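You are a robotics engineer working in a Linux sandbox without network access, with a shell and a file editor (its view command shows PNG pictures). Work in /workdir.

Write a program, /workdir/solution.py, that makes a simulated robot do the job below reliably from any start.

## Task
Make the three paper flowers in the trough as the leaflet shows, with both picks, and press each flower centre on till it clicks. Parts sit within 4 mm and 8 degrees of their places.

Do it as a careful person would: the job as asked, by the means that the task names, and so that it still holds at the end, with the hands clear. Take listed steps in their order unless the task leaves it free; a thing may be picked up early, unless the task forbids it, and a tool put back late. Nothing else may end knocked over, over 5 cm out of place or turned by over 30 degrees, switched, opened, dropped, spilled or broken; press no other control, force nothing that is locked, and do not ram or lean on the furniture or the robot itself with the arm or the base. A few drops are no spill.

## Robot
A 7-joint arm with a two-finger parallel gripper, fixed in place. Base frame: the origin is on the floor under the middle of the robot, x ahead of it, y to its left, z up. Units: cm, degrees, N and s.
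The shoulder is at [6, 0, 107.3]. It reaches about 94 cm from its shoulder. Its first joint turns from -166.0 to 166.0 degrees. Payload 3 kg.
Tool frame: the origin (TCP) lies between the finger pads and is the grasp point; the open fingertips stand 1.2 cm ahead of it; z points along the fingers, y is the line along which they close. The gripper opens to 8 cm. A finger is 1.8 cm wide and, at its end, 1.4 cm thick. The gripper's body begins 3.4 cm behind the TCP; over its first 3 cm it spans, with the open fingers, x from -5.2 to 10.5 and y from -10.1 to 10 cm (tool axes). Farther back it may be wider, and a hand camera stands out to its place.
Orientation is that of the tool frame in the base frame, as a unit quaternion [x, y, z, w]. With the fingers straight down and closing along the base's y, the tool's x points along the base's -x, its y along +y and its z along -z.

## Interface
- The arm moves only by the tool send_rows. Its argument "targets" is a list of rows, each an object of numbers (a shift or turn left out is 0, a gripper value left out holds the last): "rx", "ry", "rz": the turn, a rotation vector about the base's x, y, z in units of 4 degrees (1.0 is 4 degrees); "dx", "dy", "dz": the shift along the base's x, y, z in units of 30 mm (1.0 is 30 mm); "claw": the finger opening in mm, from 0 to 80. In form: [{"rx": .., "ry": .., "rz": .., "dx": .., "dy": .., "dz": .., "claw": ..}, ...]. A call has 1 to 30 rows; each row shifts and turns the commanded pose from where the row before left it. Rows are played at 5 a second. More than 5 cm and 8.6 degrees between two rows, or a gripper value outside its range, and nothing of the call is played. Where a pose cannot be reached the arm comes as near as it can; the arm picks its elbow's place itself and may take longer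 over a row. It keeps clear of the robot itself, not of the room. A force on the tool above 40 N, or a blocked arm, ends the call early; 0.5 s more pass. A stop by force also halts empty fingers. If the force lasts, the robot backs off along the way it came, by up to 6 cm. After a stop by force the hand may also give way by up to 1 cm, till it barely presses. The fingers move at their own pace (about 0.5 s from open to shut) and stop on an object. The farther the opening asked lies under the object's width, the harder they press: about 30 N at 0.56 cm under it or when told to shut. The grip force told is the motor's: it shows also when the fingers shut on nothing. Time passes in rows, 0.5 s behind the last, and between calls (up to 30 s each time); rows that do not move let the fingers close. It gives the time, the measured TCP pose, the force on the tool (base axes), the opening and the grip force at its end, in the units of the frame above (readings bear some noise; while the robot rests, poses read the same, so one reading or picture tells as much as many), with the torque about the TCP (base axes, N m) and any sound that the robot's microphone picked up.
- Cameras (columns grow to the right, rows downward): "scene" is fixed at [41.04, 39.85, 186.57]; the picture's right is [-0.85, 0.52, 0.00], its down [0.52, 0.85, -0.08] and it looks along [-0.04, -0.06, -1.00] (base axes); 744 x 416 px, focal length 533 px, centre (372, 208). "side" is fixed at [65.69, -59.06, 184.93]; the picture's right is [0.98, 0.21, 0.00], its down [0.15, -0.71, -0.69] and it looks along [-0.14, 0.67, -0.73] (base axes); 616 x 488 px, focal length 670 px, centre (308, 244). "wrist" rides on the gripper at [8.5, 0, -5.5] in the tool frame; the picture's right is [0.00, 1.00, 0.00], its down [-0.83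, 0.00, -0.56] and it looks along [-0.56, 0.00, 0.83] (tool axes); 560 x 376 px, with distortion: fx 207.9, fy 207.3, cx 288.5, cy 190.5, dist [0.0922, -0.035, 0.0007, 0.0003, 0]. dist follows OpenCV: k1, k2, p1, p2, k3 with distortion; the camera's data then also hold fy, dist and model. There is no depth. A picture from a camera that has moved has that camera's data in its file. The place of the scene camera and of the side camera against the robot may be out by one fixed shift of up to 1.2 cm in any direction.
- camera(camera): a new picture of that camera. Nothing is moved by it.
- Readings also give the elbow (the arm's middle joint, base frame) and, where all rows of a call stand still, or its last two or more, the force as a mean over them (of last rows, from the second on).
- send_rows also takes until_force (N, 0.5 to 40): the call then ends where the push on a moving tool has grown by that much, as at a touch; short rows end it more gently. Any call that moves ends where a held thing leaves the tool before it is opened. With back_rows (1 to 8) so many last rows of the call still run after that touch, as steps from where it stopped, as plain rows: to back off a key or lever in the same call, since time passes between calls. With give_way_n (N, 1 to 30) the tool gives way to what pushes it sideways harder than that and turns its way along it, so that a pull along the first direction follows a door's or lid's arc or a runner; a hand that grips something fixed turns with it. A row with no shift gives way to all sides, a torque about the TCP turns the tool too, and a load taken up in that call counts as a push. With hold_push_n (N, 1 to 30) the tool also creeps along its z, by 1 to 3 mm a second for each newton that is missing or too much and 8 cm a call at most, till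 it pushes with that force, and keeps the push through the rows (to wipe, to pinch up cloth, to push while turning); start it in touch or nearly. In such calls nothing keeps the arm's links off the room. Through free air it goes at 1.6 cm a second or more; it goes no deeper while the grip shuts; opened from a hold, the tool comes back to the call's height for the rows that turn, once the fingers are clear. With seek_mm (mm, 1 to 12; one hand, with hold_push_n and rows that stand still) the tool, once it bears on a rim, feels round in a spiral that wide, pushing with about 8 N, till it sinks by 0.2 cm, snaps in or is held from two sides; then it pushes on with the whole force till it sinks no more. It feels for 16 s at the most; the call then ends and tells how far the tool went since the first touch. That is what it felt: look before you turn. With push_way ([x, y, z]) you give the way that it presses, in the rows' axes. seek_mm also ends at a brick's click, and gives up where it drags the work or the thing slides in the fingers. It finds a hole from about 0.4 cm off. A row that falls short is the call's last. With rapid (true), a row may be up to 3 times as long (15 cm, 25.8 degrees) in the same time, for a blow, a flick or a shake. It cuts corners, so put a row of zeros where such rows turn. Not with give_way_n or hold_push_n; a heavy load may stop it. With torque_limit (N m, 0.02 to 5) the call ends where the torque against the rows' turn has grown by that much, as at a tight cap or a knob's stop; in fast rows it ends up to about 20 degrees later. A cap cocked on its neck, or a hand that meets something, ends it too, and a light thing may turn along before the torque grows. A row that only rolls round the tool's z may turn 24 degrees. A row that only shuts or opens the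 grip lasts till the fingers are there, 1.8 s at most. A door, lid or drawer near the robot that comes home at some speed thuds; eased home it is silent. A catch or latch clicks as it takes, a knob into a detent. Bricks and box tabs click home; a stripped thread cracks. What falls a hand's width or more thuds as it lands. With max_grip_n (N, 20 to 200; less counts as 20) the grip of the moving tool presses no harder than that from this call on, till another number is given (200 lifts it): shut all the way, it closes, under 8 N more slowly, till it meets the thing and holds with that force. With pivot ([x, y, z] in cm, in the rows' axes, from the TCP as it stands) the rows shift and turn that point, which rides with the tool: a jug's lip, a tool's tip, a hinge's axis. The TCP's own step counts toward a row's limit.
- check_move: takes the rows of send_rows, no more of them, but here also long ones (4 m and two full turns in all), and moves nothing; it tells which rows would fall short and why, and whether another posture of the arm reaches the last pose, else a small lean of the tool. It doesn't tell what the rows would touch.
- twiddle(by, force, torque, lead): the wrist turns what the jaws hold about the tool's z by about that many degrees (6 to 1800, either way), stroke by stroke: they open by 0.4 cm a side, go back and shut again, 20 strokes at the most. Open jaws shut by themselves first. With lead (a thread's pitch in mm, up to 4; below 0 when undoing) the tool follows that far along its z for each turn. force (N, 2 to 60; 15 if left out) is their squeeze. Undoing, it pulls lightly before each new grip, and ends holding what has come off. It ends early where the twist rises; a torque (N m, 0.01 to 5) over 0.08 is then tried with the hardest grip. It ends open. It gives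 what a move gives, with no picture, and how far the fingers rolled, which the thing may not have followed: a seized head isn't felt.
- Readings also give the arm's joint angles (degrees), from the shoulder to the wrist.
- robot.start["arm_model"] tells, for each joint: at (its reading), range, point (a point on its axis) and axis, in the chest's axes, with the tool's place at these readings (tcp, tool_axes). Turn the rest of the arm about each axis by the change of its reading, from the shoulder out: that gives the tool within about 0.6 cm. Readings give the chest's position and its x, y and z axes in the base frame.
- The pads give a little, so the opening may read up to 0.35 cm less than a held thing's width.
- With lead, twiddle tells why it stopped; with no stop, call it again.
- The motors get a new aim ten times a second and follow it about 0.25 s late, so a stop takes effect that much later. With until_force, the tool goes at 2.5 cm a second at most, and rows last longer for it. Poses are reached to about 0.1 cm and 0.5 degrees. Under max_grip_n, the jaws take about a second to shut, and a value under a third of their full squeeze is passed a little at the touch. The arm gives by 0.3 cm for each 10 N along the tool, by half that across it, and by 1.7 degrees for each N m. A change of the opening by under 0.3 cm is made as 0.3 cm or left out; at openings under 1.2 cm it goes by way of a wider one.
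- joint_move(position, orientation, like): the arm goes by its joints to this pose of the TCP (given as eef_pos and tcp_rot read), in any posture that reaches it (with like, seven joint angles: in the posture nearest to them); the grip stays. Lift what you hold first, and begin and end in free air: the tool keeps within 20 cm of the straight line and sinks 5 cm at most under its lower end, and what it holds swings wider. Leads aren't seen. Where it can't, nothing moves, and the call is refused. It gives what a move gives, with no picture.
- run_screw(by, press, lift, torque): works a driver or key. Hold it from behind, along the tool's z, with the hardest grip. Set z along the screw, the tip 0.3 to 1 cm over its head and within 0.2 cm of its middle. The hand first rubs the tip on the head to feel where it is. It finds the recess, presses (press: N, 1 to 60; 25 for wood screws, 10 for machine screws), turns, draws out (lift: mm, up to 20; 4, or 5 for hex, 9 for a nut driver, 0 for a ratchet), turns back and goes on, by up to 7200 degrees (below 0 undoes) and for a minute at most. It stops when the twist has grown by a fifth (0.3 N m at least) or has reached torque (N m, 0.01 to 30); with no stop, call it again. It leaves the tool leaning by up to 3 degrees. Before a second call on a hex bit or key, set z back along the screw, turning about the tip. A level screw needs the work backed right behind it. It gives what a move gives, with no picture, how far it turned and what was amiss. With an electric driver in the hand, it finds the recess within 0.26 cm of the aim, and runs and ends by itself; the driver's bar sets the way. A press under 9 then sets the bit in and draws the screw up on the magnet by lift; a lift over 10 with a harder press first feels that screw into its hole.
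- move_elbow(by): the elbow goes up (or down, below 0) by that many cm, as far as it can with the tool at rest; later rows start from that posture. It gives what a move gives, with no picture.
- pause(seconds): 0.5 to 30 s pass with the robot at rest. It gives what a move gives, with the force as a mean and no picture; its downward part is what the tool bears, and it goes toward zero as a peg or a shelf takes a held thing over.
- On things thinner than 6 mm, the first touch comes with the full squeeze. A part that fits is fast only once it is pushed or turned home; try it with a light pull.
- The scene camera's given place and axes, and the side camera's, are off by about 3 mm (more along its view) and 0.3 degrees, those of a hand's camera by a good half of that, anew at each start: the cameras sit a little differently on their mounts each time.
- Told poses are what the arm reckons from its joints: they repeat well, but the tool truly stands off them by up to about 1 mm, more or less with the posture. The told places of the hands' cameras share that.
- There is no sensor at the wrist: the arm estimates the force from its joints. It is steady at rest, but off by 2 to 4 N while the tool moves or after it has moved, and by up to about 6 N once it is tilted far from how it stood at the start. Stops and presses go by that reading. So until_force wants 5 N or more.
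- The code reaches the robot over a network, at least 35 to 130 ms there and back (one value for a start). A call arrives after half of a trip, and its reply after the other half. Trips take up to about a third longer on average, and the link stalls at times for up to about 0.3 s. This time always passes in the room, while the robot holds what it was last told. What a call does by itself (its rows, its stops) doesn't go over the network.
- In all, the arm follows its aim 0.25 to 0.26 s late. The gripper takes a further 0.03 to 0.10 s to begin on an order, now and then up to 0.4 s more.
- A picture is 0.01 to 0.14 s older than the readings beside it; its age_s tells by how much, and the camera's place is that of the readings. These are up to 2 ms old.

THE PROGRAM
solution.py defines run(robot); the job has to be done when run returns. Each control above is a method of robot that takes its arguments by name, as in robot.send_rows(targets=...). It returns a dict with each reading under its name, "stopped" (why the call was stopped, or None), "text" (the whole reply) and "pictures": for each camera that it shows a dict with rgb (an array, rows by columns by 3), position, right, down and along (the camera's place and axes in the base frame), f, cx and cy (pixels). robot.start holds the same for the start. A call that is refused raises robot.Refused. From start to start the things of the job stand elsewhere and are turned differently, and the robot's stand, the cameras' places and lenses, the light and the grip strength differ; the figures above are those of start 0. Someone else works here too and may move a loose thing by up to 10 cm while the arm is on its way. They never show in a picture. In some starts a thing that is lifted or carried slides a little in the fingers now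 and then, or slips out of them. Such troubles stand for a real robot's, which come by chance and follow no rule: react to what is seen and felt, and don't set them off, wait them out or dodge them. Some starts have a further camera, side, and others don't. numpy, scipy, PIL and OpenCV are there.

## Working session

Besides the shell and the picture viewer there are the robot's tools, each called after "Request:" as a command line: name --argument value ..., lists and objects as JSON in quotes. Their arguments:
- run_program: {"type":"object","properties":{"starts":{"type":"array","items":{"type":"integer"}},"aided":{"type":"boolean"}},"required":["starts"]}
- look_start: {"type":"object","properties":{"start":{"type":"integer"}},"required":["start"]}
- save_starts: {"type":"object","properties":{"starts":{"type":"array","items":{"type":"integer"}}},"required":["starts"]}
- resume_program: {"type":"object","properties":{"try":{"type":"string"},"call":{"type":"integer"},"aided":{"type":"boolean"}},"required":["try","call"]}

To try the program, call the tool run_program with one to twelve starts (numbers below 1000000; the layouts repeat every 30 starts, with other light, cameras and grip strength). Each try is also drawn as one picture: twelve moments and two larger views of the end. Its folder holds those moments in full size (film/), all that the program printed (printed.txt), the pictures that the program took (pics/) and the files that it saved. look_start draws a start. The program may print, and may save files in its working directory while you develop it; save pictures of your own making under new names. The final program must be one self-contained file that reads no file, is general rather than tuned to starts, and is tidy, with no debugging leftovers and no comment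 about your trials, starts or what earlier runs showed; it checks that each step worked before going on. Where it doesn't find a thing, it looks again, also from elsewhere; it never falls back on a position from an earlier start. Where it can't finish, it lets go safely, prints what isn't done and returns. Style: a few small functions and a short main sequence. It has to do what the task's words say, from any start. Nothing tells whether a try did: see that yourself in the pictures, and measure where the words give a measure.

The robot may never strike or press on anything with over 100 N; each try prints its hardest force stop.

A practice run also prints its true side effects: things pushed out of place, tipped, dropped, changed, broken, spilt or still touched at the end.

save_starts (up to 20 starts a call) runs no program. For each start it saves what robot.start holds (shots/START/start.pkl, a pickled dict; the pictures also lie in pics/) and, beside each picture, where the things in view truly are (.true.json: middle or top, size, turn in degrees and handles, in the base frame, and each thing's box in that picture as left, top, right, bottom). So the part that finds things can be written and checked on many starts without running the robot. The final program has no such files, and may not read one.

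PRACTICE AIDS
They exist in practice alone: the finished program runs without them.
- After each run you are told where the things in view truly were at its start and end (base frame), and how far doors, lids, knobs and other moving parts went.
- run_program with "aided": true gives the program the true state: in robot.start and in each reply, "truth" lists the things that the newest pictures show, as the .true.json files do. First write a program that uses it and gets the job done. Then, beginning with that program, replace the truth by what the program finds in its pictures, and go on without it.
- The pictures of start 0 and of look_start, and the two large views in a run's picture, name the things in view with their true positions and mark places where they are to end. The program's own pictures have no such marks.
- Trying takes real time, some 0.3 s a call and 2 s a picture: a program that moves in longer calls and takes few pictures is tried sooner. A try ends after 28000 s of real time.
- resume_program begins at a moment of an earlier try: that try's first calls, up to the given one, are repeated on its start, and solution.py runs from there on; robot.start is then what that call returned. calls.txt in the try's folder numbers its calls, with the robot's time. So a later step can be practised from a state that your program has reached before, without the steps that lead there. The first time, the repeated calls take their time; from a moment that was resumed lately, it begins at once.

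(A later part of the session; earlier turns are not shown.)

Request:
run_program --starts '[144,145,146,147,148,149,150,151,152,153,154,155]'

```text
start 144: the program ran to its end; ended at 998 s after 1060 calls; force stops 0; side effects: none; picture: runs/054_start144/film.png
truly, at the start (base frame, cm): flower trough middle [60.8, 48.8, 77.4], turned -74.0 degrees; short stem middle [83.5, 31.4, 79.9], turned -42.0 degrees; leaf pair middle [37.6, 53.0, 76.7], turned -50.0 degrees; large petal ring middle [42.4, 71.9, 76.9], turned -40.0 degrees; small petal ring middle [43.1, 59.5, 76.8], turned -40.0 degrees; long stem middle [88.3, 27.0, 81.4], turned -42.0 degrees; leaf pair middle [31.1, 58.5, 76.7], turned -35.0 degrees; large petal ring middle [35.9, 77.4, 76.9], turned -40.0 degrees; small petal ring middle [36.6, 65.0, 76.8], turned -40.0 degrees; medium stem middle [78.7, 35.8, 80.6], turned -42.0 degrees; leaf pair middle [24.6, 64.0, 76.7], turned -20.0 degrees; large petal ring middle [48.9, 66.3, 76.9], turned -40.0 degrees; small petal ring middle [30.1, 70.5, 76.8], turned -40.0 degrees; heart pick middle [80.0, 22.4, 78.3], turned -42.0 degrees; butterfly pick middle [74.5, 27.4, 78.3], turned -42.0 degrees; flower centre middle [65.7, 17.2, 76.3], turned -179.0 degrees
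truly, at the end (base frame, cm): flower trough middle [60.8, 48.8, 77.4], turned -74.0 degrees; short stem middle [59.3, 56.2, 81.5], turned 13.0 degrees; leaf pair middle [59.3, 56.2, 81.5], turned -55.0 degrees; large petal ring middle [59.3, 56.2, 83.9], turned -15.0 degrees; small petal ring middle [59.3, 56.2, 84.7], turned -74.0 degrees; long stem middle [61.4, 49.0, 83.0], turned 13.0 degrees; leaf pair middle [61.4, 49.0, 81.5], turned -56.0 degrees; large petal ring middle [61.4, 49.0, 86.9], turned -38.0 degrees; small petal ring middle [61.4, 49.0, 87.7], turned -72.0 degrees; medium stem middle [63.5, 41.8, 82.2], turned -8.0 degrees; leaf pair middle [63.5, 41.7, 81.5], turned -53.0 degrees; large petal ring middle [63.6, 41.7, 85.4], turned -3.0 degrees; small petal ring middle [63.5, 41.7, 86.2], turned -74.0 degrees; heart pick middle [57.8, 51.8, 79.9], turned -74.0 degrees; butterfly pick middle [60.0, 44.6, 79.9], turned -74.0 degrees; flower centre middle [59.3, 56.2, 85.9], turned -145.0 degrees
calls 1060 pics 185 cpu 80 done 17

start 145: the program ran to its end; ended at 473 s after 364 calls; force stops 0; side effects: none; picture: runs/054_start145/film.png
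truly, at the start (base frame, cm): flower trough middle [60.6, 45.5, 77.4], turned 63.0 degrees; short stem middle [83.4, 28.5, 79.9], turned -46.0 degrees; leaf pair middle [39.9, 50.4, 76.7], turned -57.0 degrees; large petal ring middle [46.8, 68.6, 76.9], turned -47.0 degrees; small petal ring middle [46.0, 56.2, 76.8], turned -47.0 degrees; long stem middle [88.0, 23.9, 81.4], turned -46.0 degrees; leaf pair middle [34.0, 56.6, 76.7], turned -42.0 degrees; large petal ring middle [40.9, 74.7, 76.9], turned -47.0 degrees; small petal ring middle [40.2, 62.4, 76.8], turned -47.0 degrees; medium stem middle [78.9, 33.2, 80.6], turned -46.0 degrees; leaf pair middle [28.2, 62.7, 76.7], turned -27.0 degrees; large petal ring middle [52.7, 62.3, 76.9], turned -47.0 degrees; small petal ring middle [34.4, 68.5, 76.8], turned -47.0 degrees; heart pick middle [79.4, 19.7, 78.3], turned -46.0 degrees; butterfly pick middle [74.2, 25.1, 78.3], turned -46.0 degrees; flower centre middle [82.4, 15.2, 76.3], turned 178.0 degrees
truly, at the end (base frame, cm): flower trough middle [60.6, 45.5, 77.4], turned 63.0 degrees; short stem middle [83.4, 28.5, 79.9], turned -46.0 degrees; leaf pair middle [39.9, 50.4, 76.7], turned -57.0 degrees; large petal ring middle [46.8, 68.6, 76.9], turned -47.0 degrees; small petal ring middle [46.0, 56.2, 76.8], turned -47.0 degrees; long stem middle [60.0, 45.8, 83.0], turned 13.0 degrees; leaf pair middle [34.0, 56.6, 76.7], turned -42.0 degrees; large petal ring middle [40.9, 74.7, 76.9], turned -47.0 degrees; small petal ring middle [40.2, 62.4, 76.8], turned -47.0 degrees; medium stem middle [83.4, 39.5, 76.6], turned -33.0 degrees; leaf pair middle [28.2, 62.7, 76.7], turned -27.0 degrees; large petal ring middle [52.7, 62.3, 76.9],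 turned -47.0 degrees; small petal ring middle [34.4, 68.5, 76.8], turned -47.0 degrees; heart pick middle [60.6, 41.3, 79.9], turned 63.0 degrees; butterfly pick middle [64.0, 48.0, 79.9], turned 63.0 degrees; flower centre middle [82.4, 15.2, 76.3], turned 178.0 degrees
Trying again: the light brown stem did not go in
Trying again: the light brown stem did not go in
Trying again: the light brown stem did not go in
Trying again: the light brown stem did not go in
Trying again: the light brown stem did not go in
Trying again: the light brown stem did not go in
Trying again: the light brown stem did not go in
Trying again: the light brown stem did not go in
Trying again: the light brown stem did not go in
Trying again: the light brown stem did not go in
Trying again: the light brown stem did not go in
Trying again: the light brown stem did not go in
Trying again: the light brown stem did not go in
Not done (the light brown stem could not be set): light brown stem, light green stem, green leaves, green leaves, green leaves, pink ring, yellow ring, blue ring, white ring, orange ring, purple ring, yellow centre, brown centre, cream centre
calls 364 pics 105 cpu 21 done 3

start 146: the program ran to its end; ended at 976 s after 776 calls; force stops 0; side effects: none; picture: runs/054_start146/film.png
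truly, at the start (base frame, cm): flower trough middle [59.1, 41.0, 77.4], turned -150.0 degrees; short stem middle [81.3, 27.7, 79.9], turned -47.0 degrees; leaf pair middle [33.3, 47.1, 76.7], turned -58.0 degrees; large petal ring middle [40.6, 65.1, 76.9], turned -48.0 degrees; small petal ring middle [39.6, 52.8, 76.8], turned -48.0 degrees; long stem middle [85.7, 22.9, 81.4], turned -47.0 degrees; leaf pair middle [27.6, 53.4, 76.7], turned -43.0 degrees; large petal ring middle [34.9, 71.5, 76.9], turned -48.0 degrees; small petal ring middle [33.9, 59.1, 76.8], turned -48.0 degrees; medium stem middle [76.9, 32.5, 80.6], turned -47.0 degrees; leaf pair middle [21.9, 59.8, 76.7], turned -28.0 degrees; large petal ring middle [46.3, 58.7, 76.9], turned -48.0 degrees; small petal ring middle [28.3, 65.4, 76.8], turned -48.0 degrees; heart pick middle [77.1, 19.0, 78.3], turned -47.0 degrees; butterfly pick middle [72.0, 24.5, 78.3], turned -47.0 degrees; flower centre middle [76.6, 10.6, 76.3], turned -112.0 degrees
truly, at the end (base frame, cm): flower trough middle [59.1, 41.0, 77.4], turned -150.0 degrees; short stem middle [65.9, 44.1, 81.5], turned -47.0 degrees; leaf pair middle [65.9, 44.1, 81.5], turned -130.0 degrees; large petal ring middle [65.9, 44.1, 83.9], turned -90.0 degrees; small petal ring middle [65.9, 44.2, 84.7], turned -91.0 degrees; long stem middle [59.4, 40.4, 83.0], turned -7.0 degrees; leaf pair middle [59.4, 40.5, 81.5], turned -129.0 degrees; large petal ring middle [59.4, 40.5, 86.9], turned -79.0 degrees; small petal ring middle [59.4, 40.5, 87.7], turned -60.0 degrees; medium stem middle [52.8, 36.8, 82.2], turned -16.0 degrees; leaf pair middle [52.8, 36.7, 81.5], turned -129.0 degrees; large petal ring middle [52.8, 36.7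, 85.4], turned -151.0 degrees; small petal ring middle [52.9, 36.7, 86.2], turned -77.0 degrees; heart pick middle [61.3, 44.6, 79.9], turned 30.0 degrees; butterfly pick middle [54.8, 40.9, 79.9], turned 29.0 degrees; flower centre middle [65.9, 44.1, 85.9], turned -89.0 degrees
calls 776 pics 179 cpu 67 done 17

start 147: the program ran to its end; ended at 965 s after 736 calls; force stops 0; side effects: none; picture: runs/054_start147/film.png
truly, at the start (base frame, cm): flower trough middle [52.9, 36.3, 77.4], turned 6.0 degrees; short stem middle [81.0, 21.8, 79.9], turned -43.0 degrees; leaf pair middle [31.8, 43.1, 76.7], turned -53.0 degrees; large petal ring middle [37.5, 61.7, 76.9], turned -43.0 degrees; small petal ring middle [37.6, 49.3, 76.8], turned -43.0 degrees; long stem middle [85.7, 17.3, 81.4], turned -43.0 degrees; leaf pair middle [25.6, 48.9, 76.7], turned -38.0 degrees; large petal ring middle [31.3, 67.5, 76.9], turned -43.0 degrees; small petal ring middle [31.4, 55.1, 76.8], turned -43.0 degrees; medium stem middle [76.3, 26.3, 80.6], turned -43.0 degrees; leaf pair middle [19.4, 54.7, 76.7], turned -23.0 degrees; large petal ring middle [43.8, 55.8, 76.9], turned -43.0 degrees; small petal ring middle [25.2, 60.8, 76.8], turned -43.0 degrees; heart pick middle [77.4, 12.9, 78.3], turned -43.0 degrees; butterfly pick middle [71.9, 18.0, 78.3], turned -43.0 degrees; flower centre middle [65.9, 6.4, 76.3], turned -88.0 degrees
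truly, at the end (base frame, cm): flower trough middle [52.9, 36.3, 77.4], turned 6.0 degrees; short stem middle [45.4, 36.1, 81.5], turned 66.0 degrees; leaf pair middle [52.9, 37.0, 81.5], turned -153.0 degrees; large petal ring middle [45.4, 36.1, 83.9], turned 6.0 degrees; small petal ring middle [45.4, 36.1, 84.7], turned -174.0 degrees; long stem middle [52.9, 36.9, 83.0], turned -10.0 degrees; leaf pair middle [45.4, 36.1, 81.5], turned -153.0 degrees; large petal ring middle [52.9, 36.9, 86.9], turned -67.0 degrees; small petal ring middle [52.9, 36.9, 87.7], turned -39.0 degrees; medium stem middle [60.3, 37.8, 82.2], turned -53.0 degrees; leaf pair middle [60.3, 37.8, 81.5], turned -153.0 degrees; large petal ring middle [60.3, 37.7, 85.4], turned -135.0 degrees; small petal ring middle [60.4, 37.7, 86.2], turned -66.0 degrees; heart pick middle [49.4, 33.9, 79.9], turned 6.0 degrees; butterfly pick middle [56.9, 34.7, 79.9], turned 6.0 degrees; flower centre middle [45.4, 36.1, 85.9], turned -45.0 degrees
calls 736 pics 184 cpu 66 done 17

start 148: the program ran to its end; ended at 900 s after 722 calls; force stops 0; side effects: none; picture: runs/054_start148/film.png
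truly, at the start (base frame, cm): flower trough middle [56.7, 24.7, 77.4], turned 52.0 degrees; short stem middle [81.6, 13.0, 79.9], turned -49.0 degrees; leaf pair middle [36.1, 33.0, 76.7], turned -55.0 degrees; large petal ring middle [42.3, 51.4, 76.9], turned -45.0 degrees; small petal ring middle [42.1, 39.0, 76.8], turned -45.0 degrees; long stem middle [85.9, 8.1, 81.4], turned -49.0 degrees; leaf pair middle [30.0, 38.9, 76.7], turned -40.0 degrees; large petal ring middle [36.2, 57.4, 76.9], turned -45.0 degrees; small petal ring middle [36.0, 45.0, 76.8], turned -45.0 degrees; medium stem middle [77.3, 17.9, 80.6], turned -49.0 degrees; leaf pair middle [24.0, 44.9, 76.7], turned -25.0 degrees; large petal ring middle [48.4, 45.4, 76.9], turned -45.0 degrees; small petal ring middle [30.0, 50.9, 76.8], turned -45.0 degrees; heart pick middle [77.2, 4.4, 78.3], turned -49.0 degrees; butterfly pick middle [72.2, 10.0, 78.3], turned -49.0 degrees; flower centre middle [86.6, 2.4, 76.3], turned -65.0 degrees
truly, at the end (base frame, cm): flower trough middle [56.7, 24.7, 77.4], turned 52.0 degrees; short stem middle [51.5, 19.2, 81.5], turned -54.0 degrees; leaf pair middle [56.2, 25.1, 81.5], turned -107.0 degrees; large petal ring middle [51.6, 19.2, 83.9], turned -68.0 degrees; small petal ring middle [51.6, 19.2, 84.7], turned -69.0 degrees; long stem middle [56.2, 25.1, 83.0], turned -11.0 degrees; leaf pair middle [51.5, 19.2, 81.5], turned -110.0 degrees; large petal ring middle [56.2, 25.1, 86.9], turned -129.0 degrees; small petal ring middle [56.3, 25.2, 87.7], turned -83.0 degrees; medium stem middle [60.9, 31.0, 82.2], turned -22.0 degrees; leaf pair middle [60.9, 31.0, 81.5], turned -108.0 degrees; large petal ring middle [60.8, 30.9, 85.4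], turned -92.0 degrees; small petal ring middle [60.9, 30.9, 86.2], turned -92.0 degrees; heart pick middle [55.9, 20.5, 79.9], turned 52.0 degrees; butterfly pick middle [60.6, 26.4, 79.9], turned 52.0 degrees; flower centre middle [51.6, 19.2, 85.9], turned -31.0 degrees
calls 722 pics 178 cpu 70 done 17

start 149: the program ran to its end; ended at 932 s after 838 calls; force stops 0; side effects: none; picture: runs/054_start149/film.png
truly, at the start (base frame, cm): flower trough middle [64.3, 34.2, 77.4], turned -177.0 degrees; short stem middle [89.7, 20.1, 79.9], turned -46.0 degrees; leaf pair middle [41.7, 41.3, 76.7], turned -59.0 degrees; large petal ring middle [49.4, 59.1, 76.9], turned -49.0 degrees; small petal ring middle [48.1, 46.8, 76.8], turned -49.0 degrees; long stem middle [94.2, 15.5, 81.4], turned -46.0 degrees; leaf pair middle [36.2, 47.7, 76.7], turned -44.0 degrees; large petal ring middle [43.9, 65.6, 76.9], turned -49.0 degrees; small petal ring middle [42.6, 53.3, 76.8], turned -49.0 degrees; medium stem middle [85.3, 24.8, 80.6], turned -46.0 degrees; leaf pair middle [30.6, 54.2, 76.7], turned -29.0 degrees; large petal ring middle [55.0, 52.6, 76.9], turned -49.0 degrees; small petal ring middle [37.1, 59.7, 76.8], turned -49.0 degrees; heart pick middle [85.7, 11.4, 78.3], turned -46.0 degrees; butterfly pick middle [80.5, 16.8, 78.3], turned -46.0 degrees; flower centre middle [77.9, 11.2, 76.3], turned 66.0 degrees
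truly, at the end (base frame, cm): flower trough middle [64.3, 34.2, 77.4], turned -177.0 degrees; short stem middle [71.8, 34.0, 81.5], turned 47.0 degrees; leaf pair middle [71.7, 34.0, 81.5], turned 22.0 degrees; large petal ring middle [71.8, 34.0, 83.9], turned -118.0 degrees; small petal ring middle [71.8, 34.0, 84.7], turned -117.0 degrees; long stem middle [64.3, 33.6, 83.0], turned 12.0 degrees; leaf pair middle [64.3, 33.6, 81.5], turned -159.0 degrees; large petal ring middle [64.3, 33.6, 86.9], turned -105.0 degrees; small petal ring middle [64.3, 33.7, 87.7], turned -88.0 degrees; medium stem middle [56.8, 33.3, 82.2], turned -43.0 degrees; leaf pair middle [56.8, 33.3, 81.5], turned -157.0 degrees; large petal ring middle [56.7, 33.3, 85.4], turned -177.0 degrees; small petal ring middle [56.8, 33.3, 86.2], turned -105.0 degrees; heart pick middle [67.9, 36.4, 79.9], turned 3.0 degrees; butterfly pick middle [60.4, 36.1, 79.9], turned 3.0 degrees; flower centre middle [71.8, 34.0, 85.9], turned 67.0 degrees
calls 838 pics 171 cpu 75 done 17

start 150: the program ran to its end; ended at 936 s after 788 calls; force stops 0; side effects: none; picture: runs/054_start150/film.png
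truly, at the start (base frame, cm): flower trough middle [50.8, 32.3, 77.4], turned -110.0 degrees; short stem middle [77.1, 15.6, 79.9], turned -45.0 degrees; leaf pair middle [26.1, 41.4, 76.7], turned -56.0 degrees; large petal ring middle [32.8, 59.7, 76.9], turned -46.0 degrees; small petal ring middle [32.2, 47.3, 76.8], turned -46.0 degrees; long stem middle [81.7, 11.0, 81.4], turned -45.0 degrees; leaf pair middle [20.2, 47.5, 76.7], turned -41.0 degrees; large petal ring middle [26.9, 65.8, 76.9], turned -46.0 degrees; small petal ring middle [26.3, 53.4, 76.8], turned -46.0 degrees; medium stem middle [72.6, 20.2, 80.6], turned -45.0 degrees; leaf pair middle [14.3, 53.7, 76.7], turned -26.0 degrees; large petal ring middle [38.8, 53.5, 76.9], turned -46.0 degrees; small petal ring middle [20.5, 59.5, 76.8], turned -46.0 degrees; heart pick middle [73.3, 6.8, 78.3], turned -45.0 degrees; butterfly pick middle [68.0, 12.1, 78.3], turned -45.0 degrees; flower centre middle [59.8, 3.0, 76.3], turned 115.0 degrees
truly, at the end (base frame, cm): flower trough middle [50.8, 32.3, 77.4], turned -110.0 degrees; short stem middle [53.9, 39.1, 81.5], turned 11.0 degrees; leaf pair middle [54.0, 39.1, 81.5], turned -89.0 degrees; large petal ring middle [54.0, 39.1, 83.9], turned -110.0 degrees; small petal ring middle [54.0, 39.1, 84.7], turned -48.0 degrees; long stem middle [51.4, 32.1, 83.0], turned -30.0 degrees; leaf pair middle [51.4, 32.1, 81.5], turned -89.0 degrees; large petal ring middle [51.4, 32.1, 86.9], turned -74.0 degrees; small petal ring middle [51.4, 32.1, 87.7], turned -65.0 degrees; medium stem middle [48.8, 25.0, 82.2], turned -35.0 degrees; leaf pair middle [48.8, 25.0, 81.5], turned -89.0 degrees; large petal ring middle [48.8, 24.9, 85.4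], turned -110.0 degrees; small petal ring middle [48.8, 24.9, 86.2], turned -110.0 degrees; heart pick middle [50.2, 36.5, 79.9], turned 70.0 degrees; butterfly pick middle [47.7, 29.4, 79.9], turned 70.0 degrees; flower centre middle [53.9, 39.1, 85.9], turned 155.0 degrees
Trying again: the purple ring did not go on
calls 788 pics 180 cpu 73 done 17

start 151: the program ran to its end; ended at 940 s after 679 calls; force stops 0; side effects: flowers leaf is still touched; picture: runs/054_start151/film.png
truly, at the start (base frame, cm): flower trough middle [48.9, 38.7, 77.4], turned -129.0 degrees; short stem middle [74.4, 27.8, 79.9], turned -41.0 degrees; leaf pair middle [25.1, 51.4, 76.7], turned -49.0 degrees; large petal ring middle [29.6, 70.3, 76.9], turned -39.0 degrees; small petal ring middle [30.5, 58.0, 76.8], turned -39.0 degrees; long stem middle [79.3, 23.5, 81.4], turned -41.0 degrees; leaf pair middle [18.5, 56.8, 76.7], turned -34.0 degrees; large petal ring middle [23.0, 75.7, 76.9], turned -39.0 degrees; small petal ring middle [23.9, 63.4, 76.8], turned -39.0 degrees; medium stem middle [69.6, 32.0, 80.6], turned -41.0 degrees; leaf pair middle [12.0, 62.1, 76.7], turned -19.0 degrees; large petal ring middle [36.3, 64.9, 76.9], turned -39.0 degrees; small petal ring middle [17.4, 68.7, 76.8], turned -39.0 degrees; heart pick middle [71.1, 18.7, 78.3], turned -41.0 degrees; butterfly pick middle [65.5, 23.6, 78.3], turned -41.0 degrees; flower centre middle [80.3, 14.2, 76.3], turned 88.0 degrees
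truly, at the end (base frame, cm): flower trough middle [51.9, 37.7, 77.4], turned -113.0 degrees; short stem middle [55.3, 44.4, 81.5], turned -7.0 degrees; leaf pair middle [55.2, 44.4, 81.5], turned 86.0 degrees; large petal ring middle [29.6, 70.3, 76.9], turned -39.0 degrees; small petal ring middle [30.5, 58.0, 76.8], turned -39.0 degrees; long stem middle [52.4, 37.4, 83.0], turned -10.0 degrees; leaf pair middle [52.4, 37.4, 81.5], turned -95.0 degrees; large petal ring middle [23.0, 75.7, 76.9], turned -39.0 degrees; small petal ring middle [23.9, 63.4, 76.8], turned -39.0 degrees; medium stem middle [49.5, 30.5, 82.2], turned -30.0 degrees; leaf pair middle [47.1, 27.3, 101.7], turned 161.0 degrees; large petal ring middle [36.3, 64.9, 76.9], turned -39.0 degrees; small petal ring middle [17.4, 68.7, 76.8], turned -39.0 degrees; heart pick middle [51.4, 41.9, 80.0], turned 67.0 degrees; butterfly pick middle [48.6, 35.0, 79.9], turned 67.0 degrees; flower centre middle [80.3, 14.2, 76.3], turned 88.0 degrees
Trying again: the green leaves is not in its place
Trying again: the green leaves is not in its place
Trying again: the green leaves is not in its place
Trying again: the green leaves is not in its place
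Trying again: the green leaves is not in its place
Trying again: the green leaves is not in its place
Trying again: the green leaves is not in its place
Trying again: the green leaves is not in its place
Trying again: the green leaves is not in its place
Trying again: the green leaves is not in its place
Trying again: the green leaves is not in its place
Trying again: the green leaves is not in its place
Trying again: the green leaves is not in its place
Not done (the green leaves could not be set): green leaves, pink ring, yellow ring, blue ring, white ring, orange ring, purple ring, yellow centre, brown centre, cream centre
calls 679 pics 181 cpu 53 done 7

start 152: the program ran to its end; ended at 1222 s after 1054 calls; force stops 0; side effects: none; picture: runs/054_start152/film.png
truly, at the start (base frame, cm): flower trough middle [46.2, 40.2, 77.4], turned 167.0 degrees; short stem middle [73.3, 25.0, 79.9], turned -50.0 degrees; leaf pair middle [25.3, 50.4, 76.7], turned -51.0 degrees; large petal ring middle [30.4, 69.2, 76.9], turned -41.0 degrees; small petal ring middle [30.9, 56.8, 76.8], turned -41.0 degrees; long stem middle [77.5, 20.0, 81.4], turned -50.0 degrees; leaf pair middle [18.9, 56.0, 76.7], turned -36.0 degrees; large petal ring middle [24.0, 74.8, 76.9], turned -41.0 degrees; small petal ring middle [24.5, 62.4, 76.8], turned -41.0 degrees; medium stem middle [69.1, 30.0, 80.6], turned -50.0 degrees; leaf pair middle [12.5, 61.6, 76.7], turned -21.0 degrees; large petal ring middle [36.9, 63.6, 76.9], turned -41.0 degrees; small petal ring middle [18.2, 68.0, 76.8], turned -41.0 degrees; heart pick middle [68.7, 16.5, 78.3], turned -50.0 degrees; butterfly pick middle [63.9, 22.2, 78.3], turned -50.0 degrees; flower centre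 middle [75.1, 12.7, 76.3], turned 161.0 degrees
truly, at the end (base frame, cm): flower trough middle [46.2, 40.2, 77.4], turned 167.0 degrees; short stem middle [53.4, 38.0, 81.5], turned -73.0 degrees; leaf pair middle [53.4, 38.0, 81.5], turned 6.0 degrees; large petal ring middle [53.5, 38.0, 83.9], turned -133.0 degrees; small petal ring middle [53.5, 38.0, 84.7], turned -12.0 degrees; long stem middle [46.1, 39.6, 83.0], turned -13.0 degrees; leaf pair middle [38.8, 41.3, 81.5], turned -173.0 degrees; large petal ring middle [46.1, 39.7, 86.9], turned -85.0 degrees; small petal ring middle [46.1, 39.7, 87.7], turned -58.0 degrees; medium stem middle [38.8, 41.3, 82.2], turned -12.0 degrees; leaf pair middle [46.1, 39.6, 81.5], turned -173.0 degrees; large petal ring middle [38.9, 41.3, 85.4], turned 23.0 degrees; small petal ring middle [38.8, 41.3, 86.2], turned -48.0 degrees; heart pick middle [50.4, 41.3, 79.9], turned -13.0 degrees; butterfly pick middle [43.0, 43.0, 79.9], turned -13.0 degrees; flower centre middle [53.4, 38.0, 85.9], turned -135.0 degrees
calls 1054 pics 199 cpu 171 done 17

start 153: the program ran to its end; ended at 1587 s after 1146 calls; force stops 0; side effects: none; picture: runs/054_start153/film.png
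truly, at the start (base frame, cm): flower trough middle [53.8, 40.3, 77.4], turned 171.0 degrees; short stem middle [77.0, 22.0, 79.9], turned -46.0 degrees; leaf pair middle [31.0, 46.7, 76.7], turned -55.0 degrees; large petal ring middle [37.5, 65.0, 76.9], turned -45.0 degrees; small petal ring middle [37.0, 52.7, 76.8], turned -45.0 degrees; long stem middle [81.5, 17.3, 81.4], turned -46.0 degrees; leaf pair middle [25.0, 52.7, 76.7], turned -40.0 degrees; large petal ring middle [31.5, 71.1, 76.9], turned -45.0 degrees; small petal ring middle [31.1, 58.7, 76.8], turned -45.0 degrees; medium stem middle [72.5, 26.6, 80.6], turned -46.0 degrees; leaf pair middle [19.1, 58.8, 76.7], turned -25.0 degrees; large petal ring middle [43.5, 58.9, 76.9], turned -45.0 degrees; small petal ring middle [25.2, 64.7, 76.8], turned -45.0 degrees; heart pick middle [73.0, 13.2, 78.3], turned -46.0 degrees; butterfly pick middle [67.7, 18.6, 78.3], turned -46.0 degrees; flower centre middle [90.7, 12.0, 75.8], turned -64.0 degrees
truly, at the end (base frame, cm): flower trough middle [53.8, 40.3, 77.4], turned 171.0 degrees; short stem middle [61.1, 38.6, 81.5], turned -71.0 degrees; leaf pair middle [61.1, 38.6, 81.5], turned 10.0 degrees; large petal ring middle [61.1, 38.6, 83.9], turned -130.0 degrees; small petal ring middle [61.1, 38.5, 84.7], turned -129.0 degrees; long stem middle [53.7, 39.7, 83.0], turned -19.0 degrees; leaf pair middle [53.6, 39.7, 81.5], turned -168.0 degrees; large petal ring middle [53.7, 39.7, 86.9], turned -80.0 degrees; small petal ring middle [53.7, 39.7, 87.7], turned -52.0 degrees; medium stem middle [46.3, 40.9, 82.2], turned -54.0 degrees; leaf pair middle [46.3, 40.9, 81.5], turned -169.0 degrees; large petal ring middle [46.3, 40.9, 85.4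], turned -45.0 degrees; small petal ring middle [46.3, 40.9, 86.2], turned -44.0 degrees; heart pick middle [57.8, 41.7, 79.9], turned -9.0 degrees; butterfly pick middle [50.4, 42.9, 79.9], turned -9.0 degrees; flower centre middle [61.1, 38.6, 85.9], turned -152.0 degrees
Trying again: no room to take the cream centre
Trying again: a pose is out of reach
Trying again: a pose is out of reach
Trying again: a pose is out of reach
Trying again: a pose is out of reach
Trying again: a pose is out of reach
Trying again: a pose is out of reach
Trying again: a pose is out of reach
Trying again: a pose is out of reach
Trying again: a pose is out of reach
Trying again: a pose is out of reach
Trying again: a pose is out of reach
Trying again: a pose is out of reach
Not done (the cream centre could not be set): cream centre
calls 1146 pics 258 cpu 208 done 16

start 154: the program ran to its end; ended at 1138 s after 862 calls; force stops 0; side effects: none; picture: runs/054_start154/film.png
truly, at the start (base frame, cm): flower trough middle [51.1, 31.4, 77.4], turned 161.0 degrees; short stem middle [82.5, 19.7, 79.9], turned -44.0 degrees; leaf pair middle [28.3, 45.5, 76.7], turned -60.0 degrees; large petal ring middle [36.2, 63.3, 76.9], turned -50.0 degrees; small petal ring middle [34.8, 51.0, 76.8], turned -50.0 degrees; long stem middle [87.2, 15.2, 81.4], turned -44.0 degrees; leaf pair middle [22.8, 51.9, 76.7], turned -45.0 degrees; large petal ring middle [30.6, 69.7, 76.9], turned -50.0 degrees; small petal ring middle [29.3, 57.4, 76.8], turned -50.0 degrees; medium stem middle [77.9, 24.2, 80.6], turned -44.0 degrees; leaf pair middle [17.3, 58.4, 76.7], turned -30.0 degrees; large petal ring middle [41.7, 56.7, 76.9], turned -50.0 degrees; small petal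 ring middle [23.8, 63.9, 76.8], turned -50.0 degrees; heart pick middle [78.8, 10.8, 78.3], turned -44.0 degrees; butterfly pick middle [73.4, 16.0, 78.3], turned -44.0 degrees; flower centre middle [77.9, 5.3, 76.3], turned 41.0 degrees
truly, at the end (base frame, cm): flower trough middle [51.1, 31.4, 77.4], turned 161.0 degrees; short stem middle [58.0, 28.3, 81.5], turned -51.0 degrees; leaf pair middle [58.0, 28.3, 81.5], turned -177.0 degrees; large petal ring middle [58.0, 28.3, 83.9], turned -139.0 degrees; small petal ring middle [58.1, 28.3, 84.7], turned -139.0 degrees; long stem middle [50.9, 30.8, 83.0], turned -10.0 degrees; leaf pair middle [50.9, 30.8, 81.5], turned -179.0 degrees; large petal ring middle [50.9, 30.8, 86.9], turned -91.0 degrees; small petal ring middle [50.9, 30.8, 87.7], turned -64.0 degrees; medium stem middle [43.8, 33.2, 82.2], turned -3.0 degrees; leaf pair middle [43.8, 33.2, 81.5], turned -180.0 degrees; large petal ring middle [43.9, 33.2, 85.4], turned 17.0 degrees; small petal ring middle [43.9, 33.2, 86.2], turned -55.0 degrees; heart pick middle [55.3, 32.0, 79.9], turned -19.0 degrees; butterfly pick middle [48.2, 34.5, 79.9], turned -19.0 degrees; flower centre middle [58.0, 28.3, 85.9], turned 34.0 degrees
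Trying again: the green leaves is not in the hand
calls 862 pics 210 cpu 85 done 17

start 155: the program ran to its end; ended at 913 s after 734 calls; force stops 0; side effects: none; picture: runs/054_start155/film.png
truly, at the start (base frame, cm): flower trough middle [46.4, 41.6, 77.4], turned 22.0 degrees; short stem middle [77.4, 29.1, 79.9], turned -48.0 degrees; leaf pair middle [25.1, 57.6, 76.7], turned -57.0 degrees; large petal ring middle [32.1, 75.8, 76.9], turned -47.0 degrees; small petal ring middle [31.3, 63.4, 76.8], turned -47.0 degrees; long stem middle [81.8, 24.3, 81.4], turned -48.0 degrees; leaf pair middle [19.3, 63.9, 76.7], turned -42.0 degrees; large petal ring middle [26.4, 82.0, 76.9], turned -47.0 degrees; small petal ring middle [25.5, 69.7, 76.8], turned -47.0 degrees; medium stem middle [73.1, 33.9, 80.6], turned -48.0 degrees; leaf pair middle [13.5, 70.1, 76.7], turned -27.0 degrees; large petal ring middle [38.0, 69.5, 76.9], turned -47.0 degrees; small petal ring middle [19.8, 75.8, 76.8], turned -47.0 degrees; heart pick middle [73.1, 20.5, 78.3], turned -48.0 degrees; butterfly pick middle [68.0, 26.1, 78.3], turned -48.0 degrees; flower centre middle [76.0, 23.5, 76.3], turned 110.0 degrees
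truly, at the end (base frame, cm): flower trough middle [46.4, 41.6, 77.4], turned 22.0 degrees; short stem middle [39.2, 39.3, 81.5], turned -83.0 degrees; leaf pair middle [39.2, 39.3, 81.5], turned -138.0 degrees; large petal ring middle [39.2, 39.3, 83.9], turned -98.0 degrees; small petal ring middle [39.2, 39.3, 84.7], turned -98.0 degrees; long stem middle [46.2, 42.2, 83.0], turned -23.0 degrees; leaf pair middle [46.2, 42.2, 81.5], turned -136.0 degrees; large petal ring middle [46.2, 42.2, 86.9], turned 166.0 degrees; small petal ring middle [46.1, 42.2, 87.7], turned -111.0 degrees; medium stem middle [53.1, 45.0, 82.2], turned -52.0 degrees; leaf pair middle [53.2, 45.0, 81.5], turned -137.0 degrees; large petal ring middle [53.1, 44.9, 85.4], turned -121.0 degrees; small petal ring middle [53.1, 45.0, 86.2], turned -121.0 degrees; heart pick middle [43.7, 38.3, 79.9], turned 22.0 degrees; butterfly pick middle [50.7, 41.2, 79.9], turned 22.0 degrees; flower centre middle [39.2, 39.3, 85.9], turned 148.0 degrees
calls 734 pics 178 cpu 69 done 17
```

```bash
cd /workdir; grep -n "PLAN light brown" runs/054_start145/log.txt | head -2; awk '/PLAN light brown/{f=1} f' runs/054_start145/log.txt | head -62 | cut -c1-190
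```

```text
138:#115 PLAN light brown stem 1.34 heading 60 lean 14
#115 PLAN light brown stem 1.34 heading 60 lean 14
    #116 t148 n12 [72.71 36.53 91.67] h60 e[-0.04  0.01 -0.03] F[1.0, 0.8, 1.7] gap 2.94 0.1
    #117 t149 n1 [72.72 36.44 89.39] h60 e[-0.03 -0.08  0.03] F[-0.2, 1.3, 0.9] gap 2.94 0.1
 p32 close light brown stem 0.87 [78.97 33.13 75.46] yaw 135.8 tilt 0.6 
    #119 t151 n3 [78.76 32.92 89.32] h60 e[-0.02 -0.05 -0.04] F[-0.3, 0.6, 2.3] gap 2.94 0.0
    #120 t152 n1 [78.76 32.88 87.38] h60 e[-0.02 -0.09  0.02] F[0.1, 0.2, 2.0] gap 2.94 0.1
 p33 close light brown stem 0.91 [78.91 33.09 75.52] yaw 136.6 tilt 0.4 
    #122 t153 n1 [78.86 33.09 85.44] h62 e[-0.02 -0.04  0.02] F[2.1, 0.4, 1.6] gap 1.73 0.1
    #123 t154 n2 [78.91 33.02 83.48] h62 e[ 0.03 -0.11  0.06] F[0.1, -0.2, 1.6] gap 1.45 0.0
    #124 t157 n9 [78.91 33.05 83.48] h62 e[ 0.03 -0.08  0.06] F[-1.1, 0.9, 0.5] gap 1.45 0.1
    #125 t159 n9 [78.85 33.14 83.38] h62 e[-0.03  0.01 -0.04] F[-1.1, -0.2, 0.9] gap 1.45 0.0
    #126 t161 n1 [78.85 33.14 83.38] h62 e[-0.03  0.01 -0.04] F[-1.2, -0.2, 0.9] gap 0.61 21.8
 p34 rest light brown stem 0.97 [ 1.84 -0.06  7.64] change [-0.01 -0.06 -0.  ] 
    #128 t163 n5 [78.79 33.16 87.08] h62 e[-0.09  0.03 -0.04] F[0.4, 1.1, 1.1] gap 0.61 21.8
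    #129 t165 n5 [70.2  43.87 87.08] h79 e[ 0.01 -0.03 -0.04] F[-1.8, 0.8, 1.9] gap 0.61 21.9
    #130 t167 n4 [70.11 43.93 98.12] h79 e[-0.08  0.03 -0.02] F[1.9, 0.2, 1.2] gap 0.61 22.0
    #131 t169 n6 [57.25 52.19 98.3 ] h92 e[-0.12  0.07 -0.1 ] F[1.7, 0.5, 2.1] gap 0.61 21.9
 p35 held light brown stem 0.93 [ 1.84 -0.05  7.66] change [-0.    0.    0.02] [-0.01 -0.02 -0.07] 
 p35 base trough 0.90 [60.31 44.95 74.98] yaw 62.7 tilt 0.0 
    #133 t170 n2 [63.2  51.92 98.07] h92 e[-0.03  0.06 -0.09] F[-0.3, 0.7, 2.5] gap 0.61 21.9
    #134 t172 n4 [63.17 51.89 88.38] h92 e[-0.06  0.03 -0.07] F[-0.4, 1.3, 2.5] gap 0.61 22.1
    #135 t174 n9 [63.18 51.94 88.36] h92 e[-0.05  0.08 -0.09] F[0.4, 0.4, 0.9] gap 0.61 22.1
    #136 t176 n9 [63.21 51.85 88.48] h92 e[-0.02 -0.01  0.03] F[0.2, -0.4, 2.5] gap 0.61 21.7
 p36 held light brown stem 0.93 [ 1.83 -0.05  7.71] change [-0.01  0.    0.05] [-0.04 -0.04  0.01] 
 p36 base trough 0.86 [60.23 44.84 75.06] yaw 62.8 tilt 0.1 
miss [ 0.02 -0.17  0.04] [-0.19 -0.53 -0.04]
    #138 t179 n9 [63.24 51.66 88.47] h92 e[-0.01 -0.03 -0.02] F[1.6, -0.1, 1.5] gap 0.61 22.2
 p37 held light brown stem 0.93 [ 1.81 -0.05  7.72] change [-0.02  0.    0.01] [ 0.01 -0.19  0.02] 
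 p37 base trough 0.88 [60.21 44.85 75.04] yaw 62.7 tilt 0.2 
miss [-0.01  0.04  0.07] [-0.36 -0.54 -0.13]
    #140 t182 n9 [63.25 51.73 88.62] h92 e[0.01 0.   0.06] F[0.4, 1.4, 1.9] gap 0.61 22.2
 p38 held light brown stem 0.93 [ 1.81 -0.05  7.72] change [0.01 0.   0.01] [-0.02  0.06  0.  ] 
 p38 base trough 0.88 [60.22 44.86 75.05] yaw 62.7 tilt 0.2 
miss [-0.03 -0.04 -0.06] [-0.32 -0.56 -0.05]
    #142 t184 n9 [63.2  51.64 88.52] h92 e[-0.01 -0.05  0.02] F[-1.3, 0.1, 1.4] gap 0.61 22.4
 p39 held light brown stem 0.92 [ 1.81 -0.05  7.71] change [-0.01 -0.   -0.01] [ 0.02 -0.06 -0.  ] 
 p39 base trough 0.88 [60.2  44.84 75.06] yaw 62.7 tilt 0.2 
miss [0.03 0.03 0.02] [-0.38 -0.55 -0.11]
    #144 t187 n9 [63.24 51.65 88.51] h92 e[ 0.   -0.07 -0.01] F[-1.0, -0.1, 0.5] gap 0.61 22.3
 p40 held light brown stem 0.93 [ 1.81 -0.05  7.71] change [0. 0. 0.] [-0.01  0.03  0.01] 
 p40 base trough 0.88 [60.2  44.85 75.05] yaw 62.7 tilt 0.2 
miss [-0.    0.03  0.04] [-0.35 -0.55 -0.12]
    #146 t189 n9 [63.3  51.69 87.44] h92 e[0. 0. 0.] F[0.3, 0.9, 2.2] gap 0.61 22.1 stopped in row 5: the force on the tool changed by as much as was asked; the commanded pose now lies on th
    #147 t190 n2 [63.18 51.77 88.55] h92 e[-0.06  0.02 -0.01] F[0.9, 0.1, -0.3] gap 0.61 22.1
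TROUBLE the light brown stem did not go in
 p41 held light brown stem 0.93 [ 1.88 -0.02  7.67] change [ 0.07  0.03 -0.04] [-0.25  0.6   0.15] 
    #149 t191 n4 [63.15 51.78 94.54] h92 e[-0.09  0.03  0.04] F[-1.2, -0.4, 1.2] gap 0.61 22.3
    #150 t192 n2 [63.25 51.7  98.15] h92 e[ 0.01 -0.05 -0.02] F[0.3, -0.5, 1.4] gap 0.61 22.2
    #151 t194 n3 [57.   51.52 98.38] h92 e[-0.12 -0.03 -0.03] F[0.7, 0.6, 1.8] gap 0.61 22.3
 p42 held light brown stem 0.87 [ 1.9  -0.03  7.62] change [ 0.02 -0.01 -0.05] [ 0.15  0.17 -0.03] 
 p42 base trough 0.91 [60.28 44.93 74.97] yaw 62.8 tilt 0.0 
    #153 t195 n3 [63.18 51.9  98.14] h92 e[-0.01  0.05  0.02] F[0.6, -0.1, 0.8] gap 0.61 22.2
    #154 t196 n4 [63.11 51.89 88.42] h92 e[-0.08  0.04 -0.01] F[-0.7, 0.1, 1.5] gap 0.61 22.1
    #155 t199 n9 [63.15 51.87 88.37] h92 e[-0.04  0.02 -0.06] F[-0.9, -0.4, 2.2] gap 0.61 21.9
 p43 held light brown stem 0.94 [ 1.9  -0.02  7.63] change [0.   0.   0.01] [-0.1   0.   -0.05] 
 p43 base trough 0.78 [60.22 44.77 75.07] yaw 62.8 tilt 0.2 
miss [ 0.02 -0.25  0.14] [-0.36 -0.2   0.22]
    #157 t201 n9 [63.15 51.66 88.57] h92 e[-0.06  0.06 -0.  ] F[0.2, -1.6, 1.4] gap 0.61 21.9
 p44 held light brown stem 0.93 [ 1.9  -0.03  7.65] change [-0.01 -0.    0.01] [ 0.02 -0.06  0.02] 
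 p44 base trough 0.88 [60.2  44.82 75.06] yaw 62.8 tilt 0.1 
miss [ 0.01  0.04 -0.05] [-0.42 -0.19  0.21]
    #159 t204 n9 [63.14 51.8  88.48] h92 e[-0.08  0.04 -0.04] F[0.0, 1.1, 2.2] gap 0.61 22.0
```

```bash
cd /workdir && grep -n "trough" runs/054_start145/log.txt | head -30 | cut -c1-120; cp runs/054_start145/d040_place.jpg tmp/v.jpg
```

```text
7: p6 trough 0.28 [60.52 45.39 75.01] yaw 62.6 tilt 0.0 
32: p11 base trough 0.88 [60.61 45.58 75.05] yaw 63.0 tilt 0.2 
37: p12 base trough 0.83 [60.56 45.58 75.04] yaw 63.0 tilt 0.3 
44: p13 base trough 0.91 [60.52 45.43 74.99] yaw 63.0 tilt 0.0 
70: p18 base trough 0.87 [60.61 45.64 75.06] yaw 63.1 tilt 0.1 
75: p19 base trough 0.89 [60.57 45.63 75.04] yaw 63.3 tilt 0.1 
79: p20 base trough 0.89 [60.56 45.64 75.05] yaw 63.3 tilt 0.1 
86: p21 base trough 0.99 [60.54 45.48 74.99] yaw 63.0 tilt 0.0 
111: p26 base trough 0.95 [60.6  45.46 74.99] yaw 63.0 tilt 0.0 
116: p27 base trough 0.91 [60.54 45.47 75.04] yaw 62.7 tilt 0.1 
120: p28 base trough 0.91 [60.54 45.47 75.05] yaw 62.8 tilt 0.2 
124: p29 base trough 0.92 [60.53 45.45 75.05] yaw 62.8 tilt 0.2 
131: p30 base trough 0.94 [60.5  45.42 75.  ] yaw 63.1 tilt 0.1 
156: p35 base trough 0.90 [60.31 44.95 74.98] yaw 62.7 tilt 0.0 
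162: p36 base trough 0.86 [60.23 44.84 75.06] yaw 62.8 tilt 0.1 
166: p37 base trough 0.88 [60.21 44.85 75.04] yaw 62.7 tilt 0.2 
170: p38 base trough 0.88 [60.22 44.86 75.05] yaw 62.7 tilt 0.2 
174: p39 base trough 0.88 [60.2  44.84 75.06] yaw 62.7 tilt 0.2 
178: p40 base trough 0.88 [60.2  44.85 75.05] yaw 62.7 tilt 0.2 
188: p42 base trough 0.91 [60.28 44.93 74.97] yaw 62.8 tilt 0.0 
193: p43 base trough 0.78 [60.22 44.77 75.07] yaw 62.8 tilt 0.2 
197: p44 base trough 0.88 [60.2  44.82 75.06] yaw 62.8 tilt 0.1 
208: p46 base trough 0.91 [60.29 44.94 74.97] yaw 62.8 tilt 0.0 
213: p47 base trough 0.88 [60.21 44.84 75.05] yaw 62.8 tilt 0.1 
217: p48 base trough 0.87 [60.21 44.83 75.05] yaw 62.8 tilt 0.1 
221: p49 base trough 0.82 [60.22 44.82 75.05] yaw 62.7 tilt 0.2 
226: p50 base trough 0.83 [60.21 44.82 75.06] yaw 62.7 tilt 0.2 
230: p51 base trough 0.82 [60.2  44.78 75.07] yaw 62.8 tilt 0.2 
242: p53 base trough 0.90 [60.27 44.93 74.98] yaw 62.8 tilt 0.0 
247: p54 base trough 0.86 [60.19 44.82 75.04] yaw 62.7 tilt 0.2 
```

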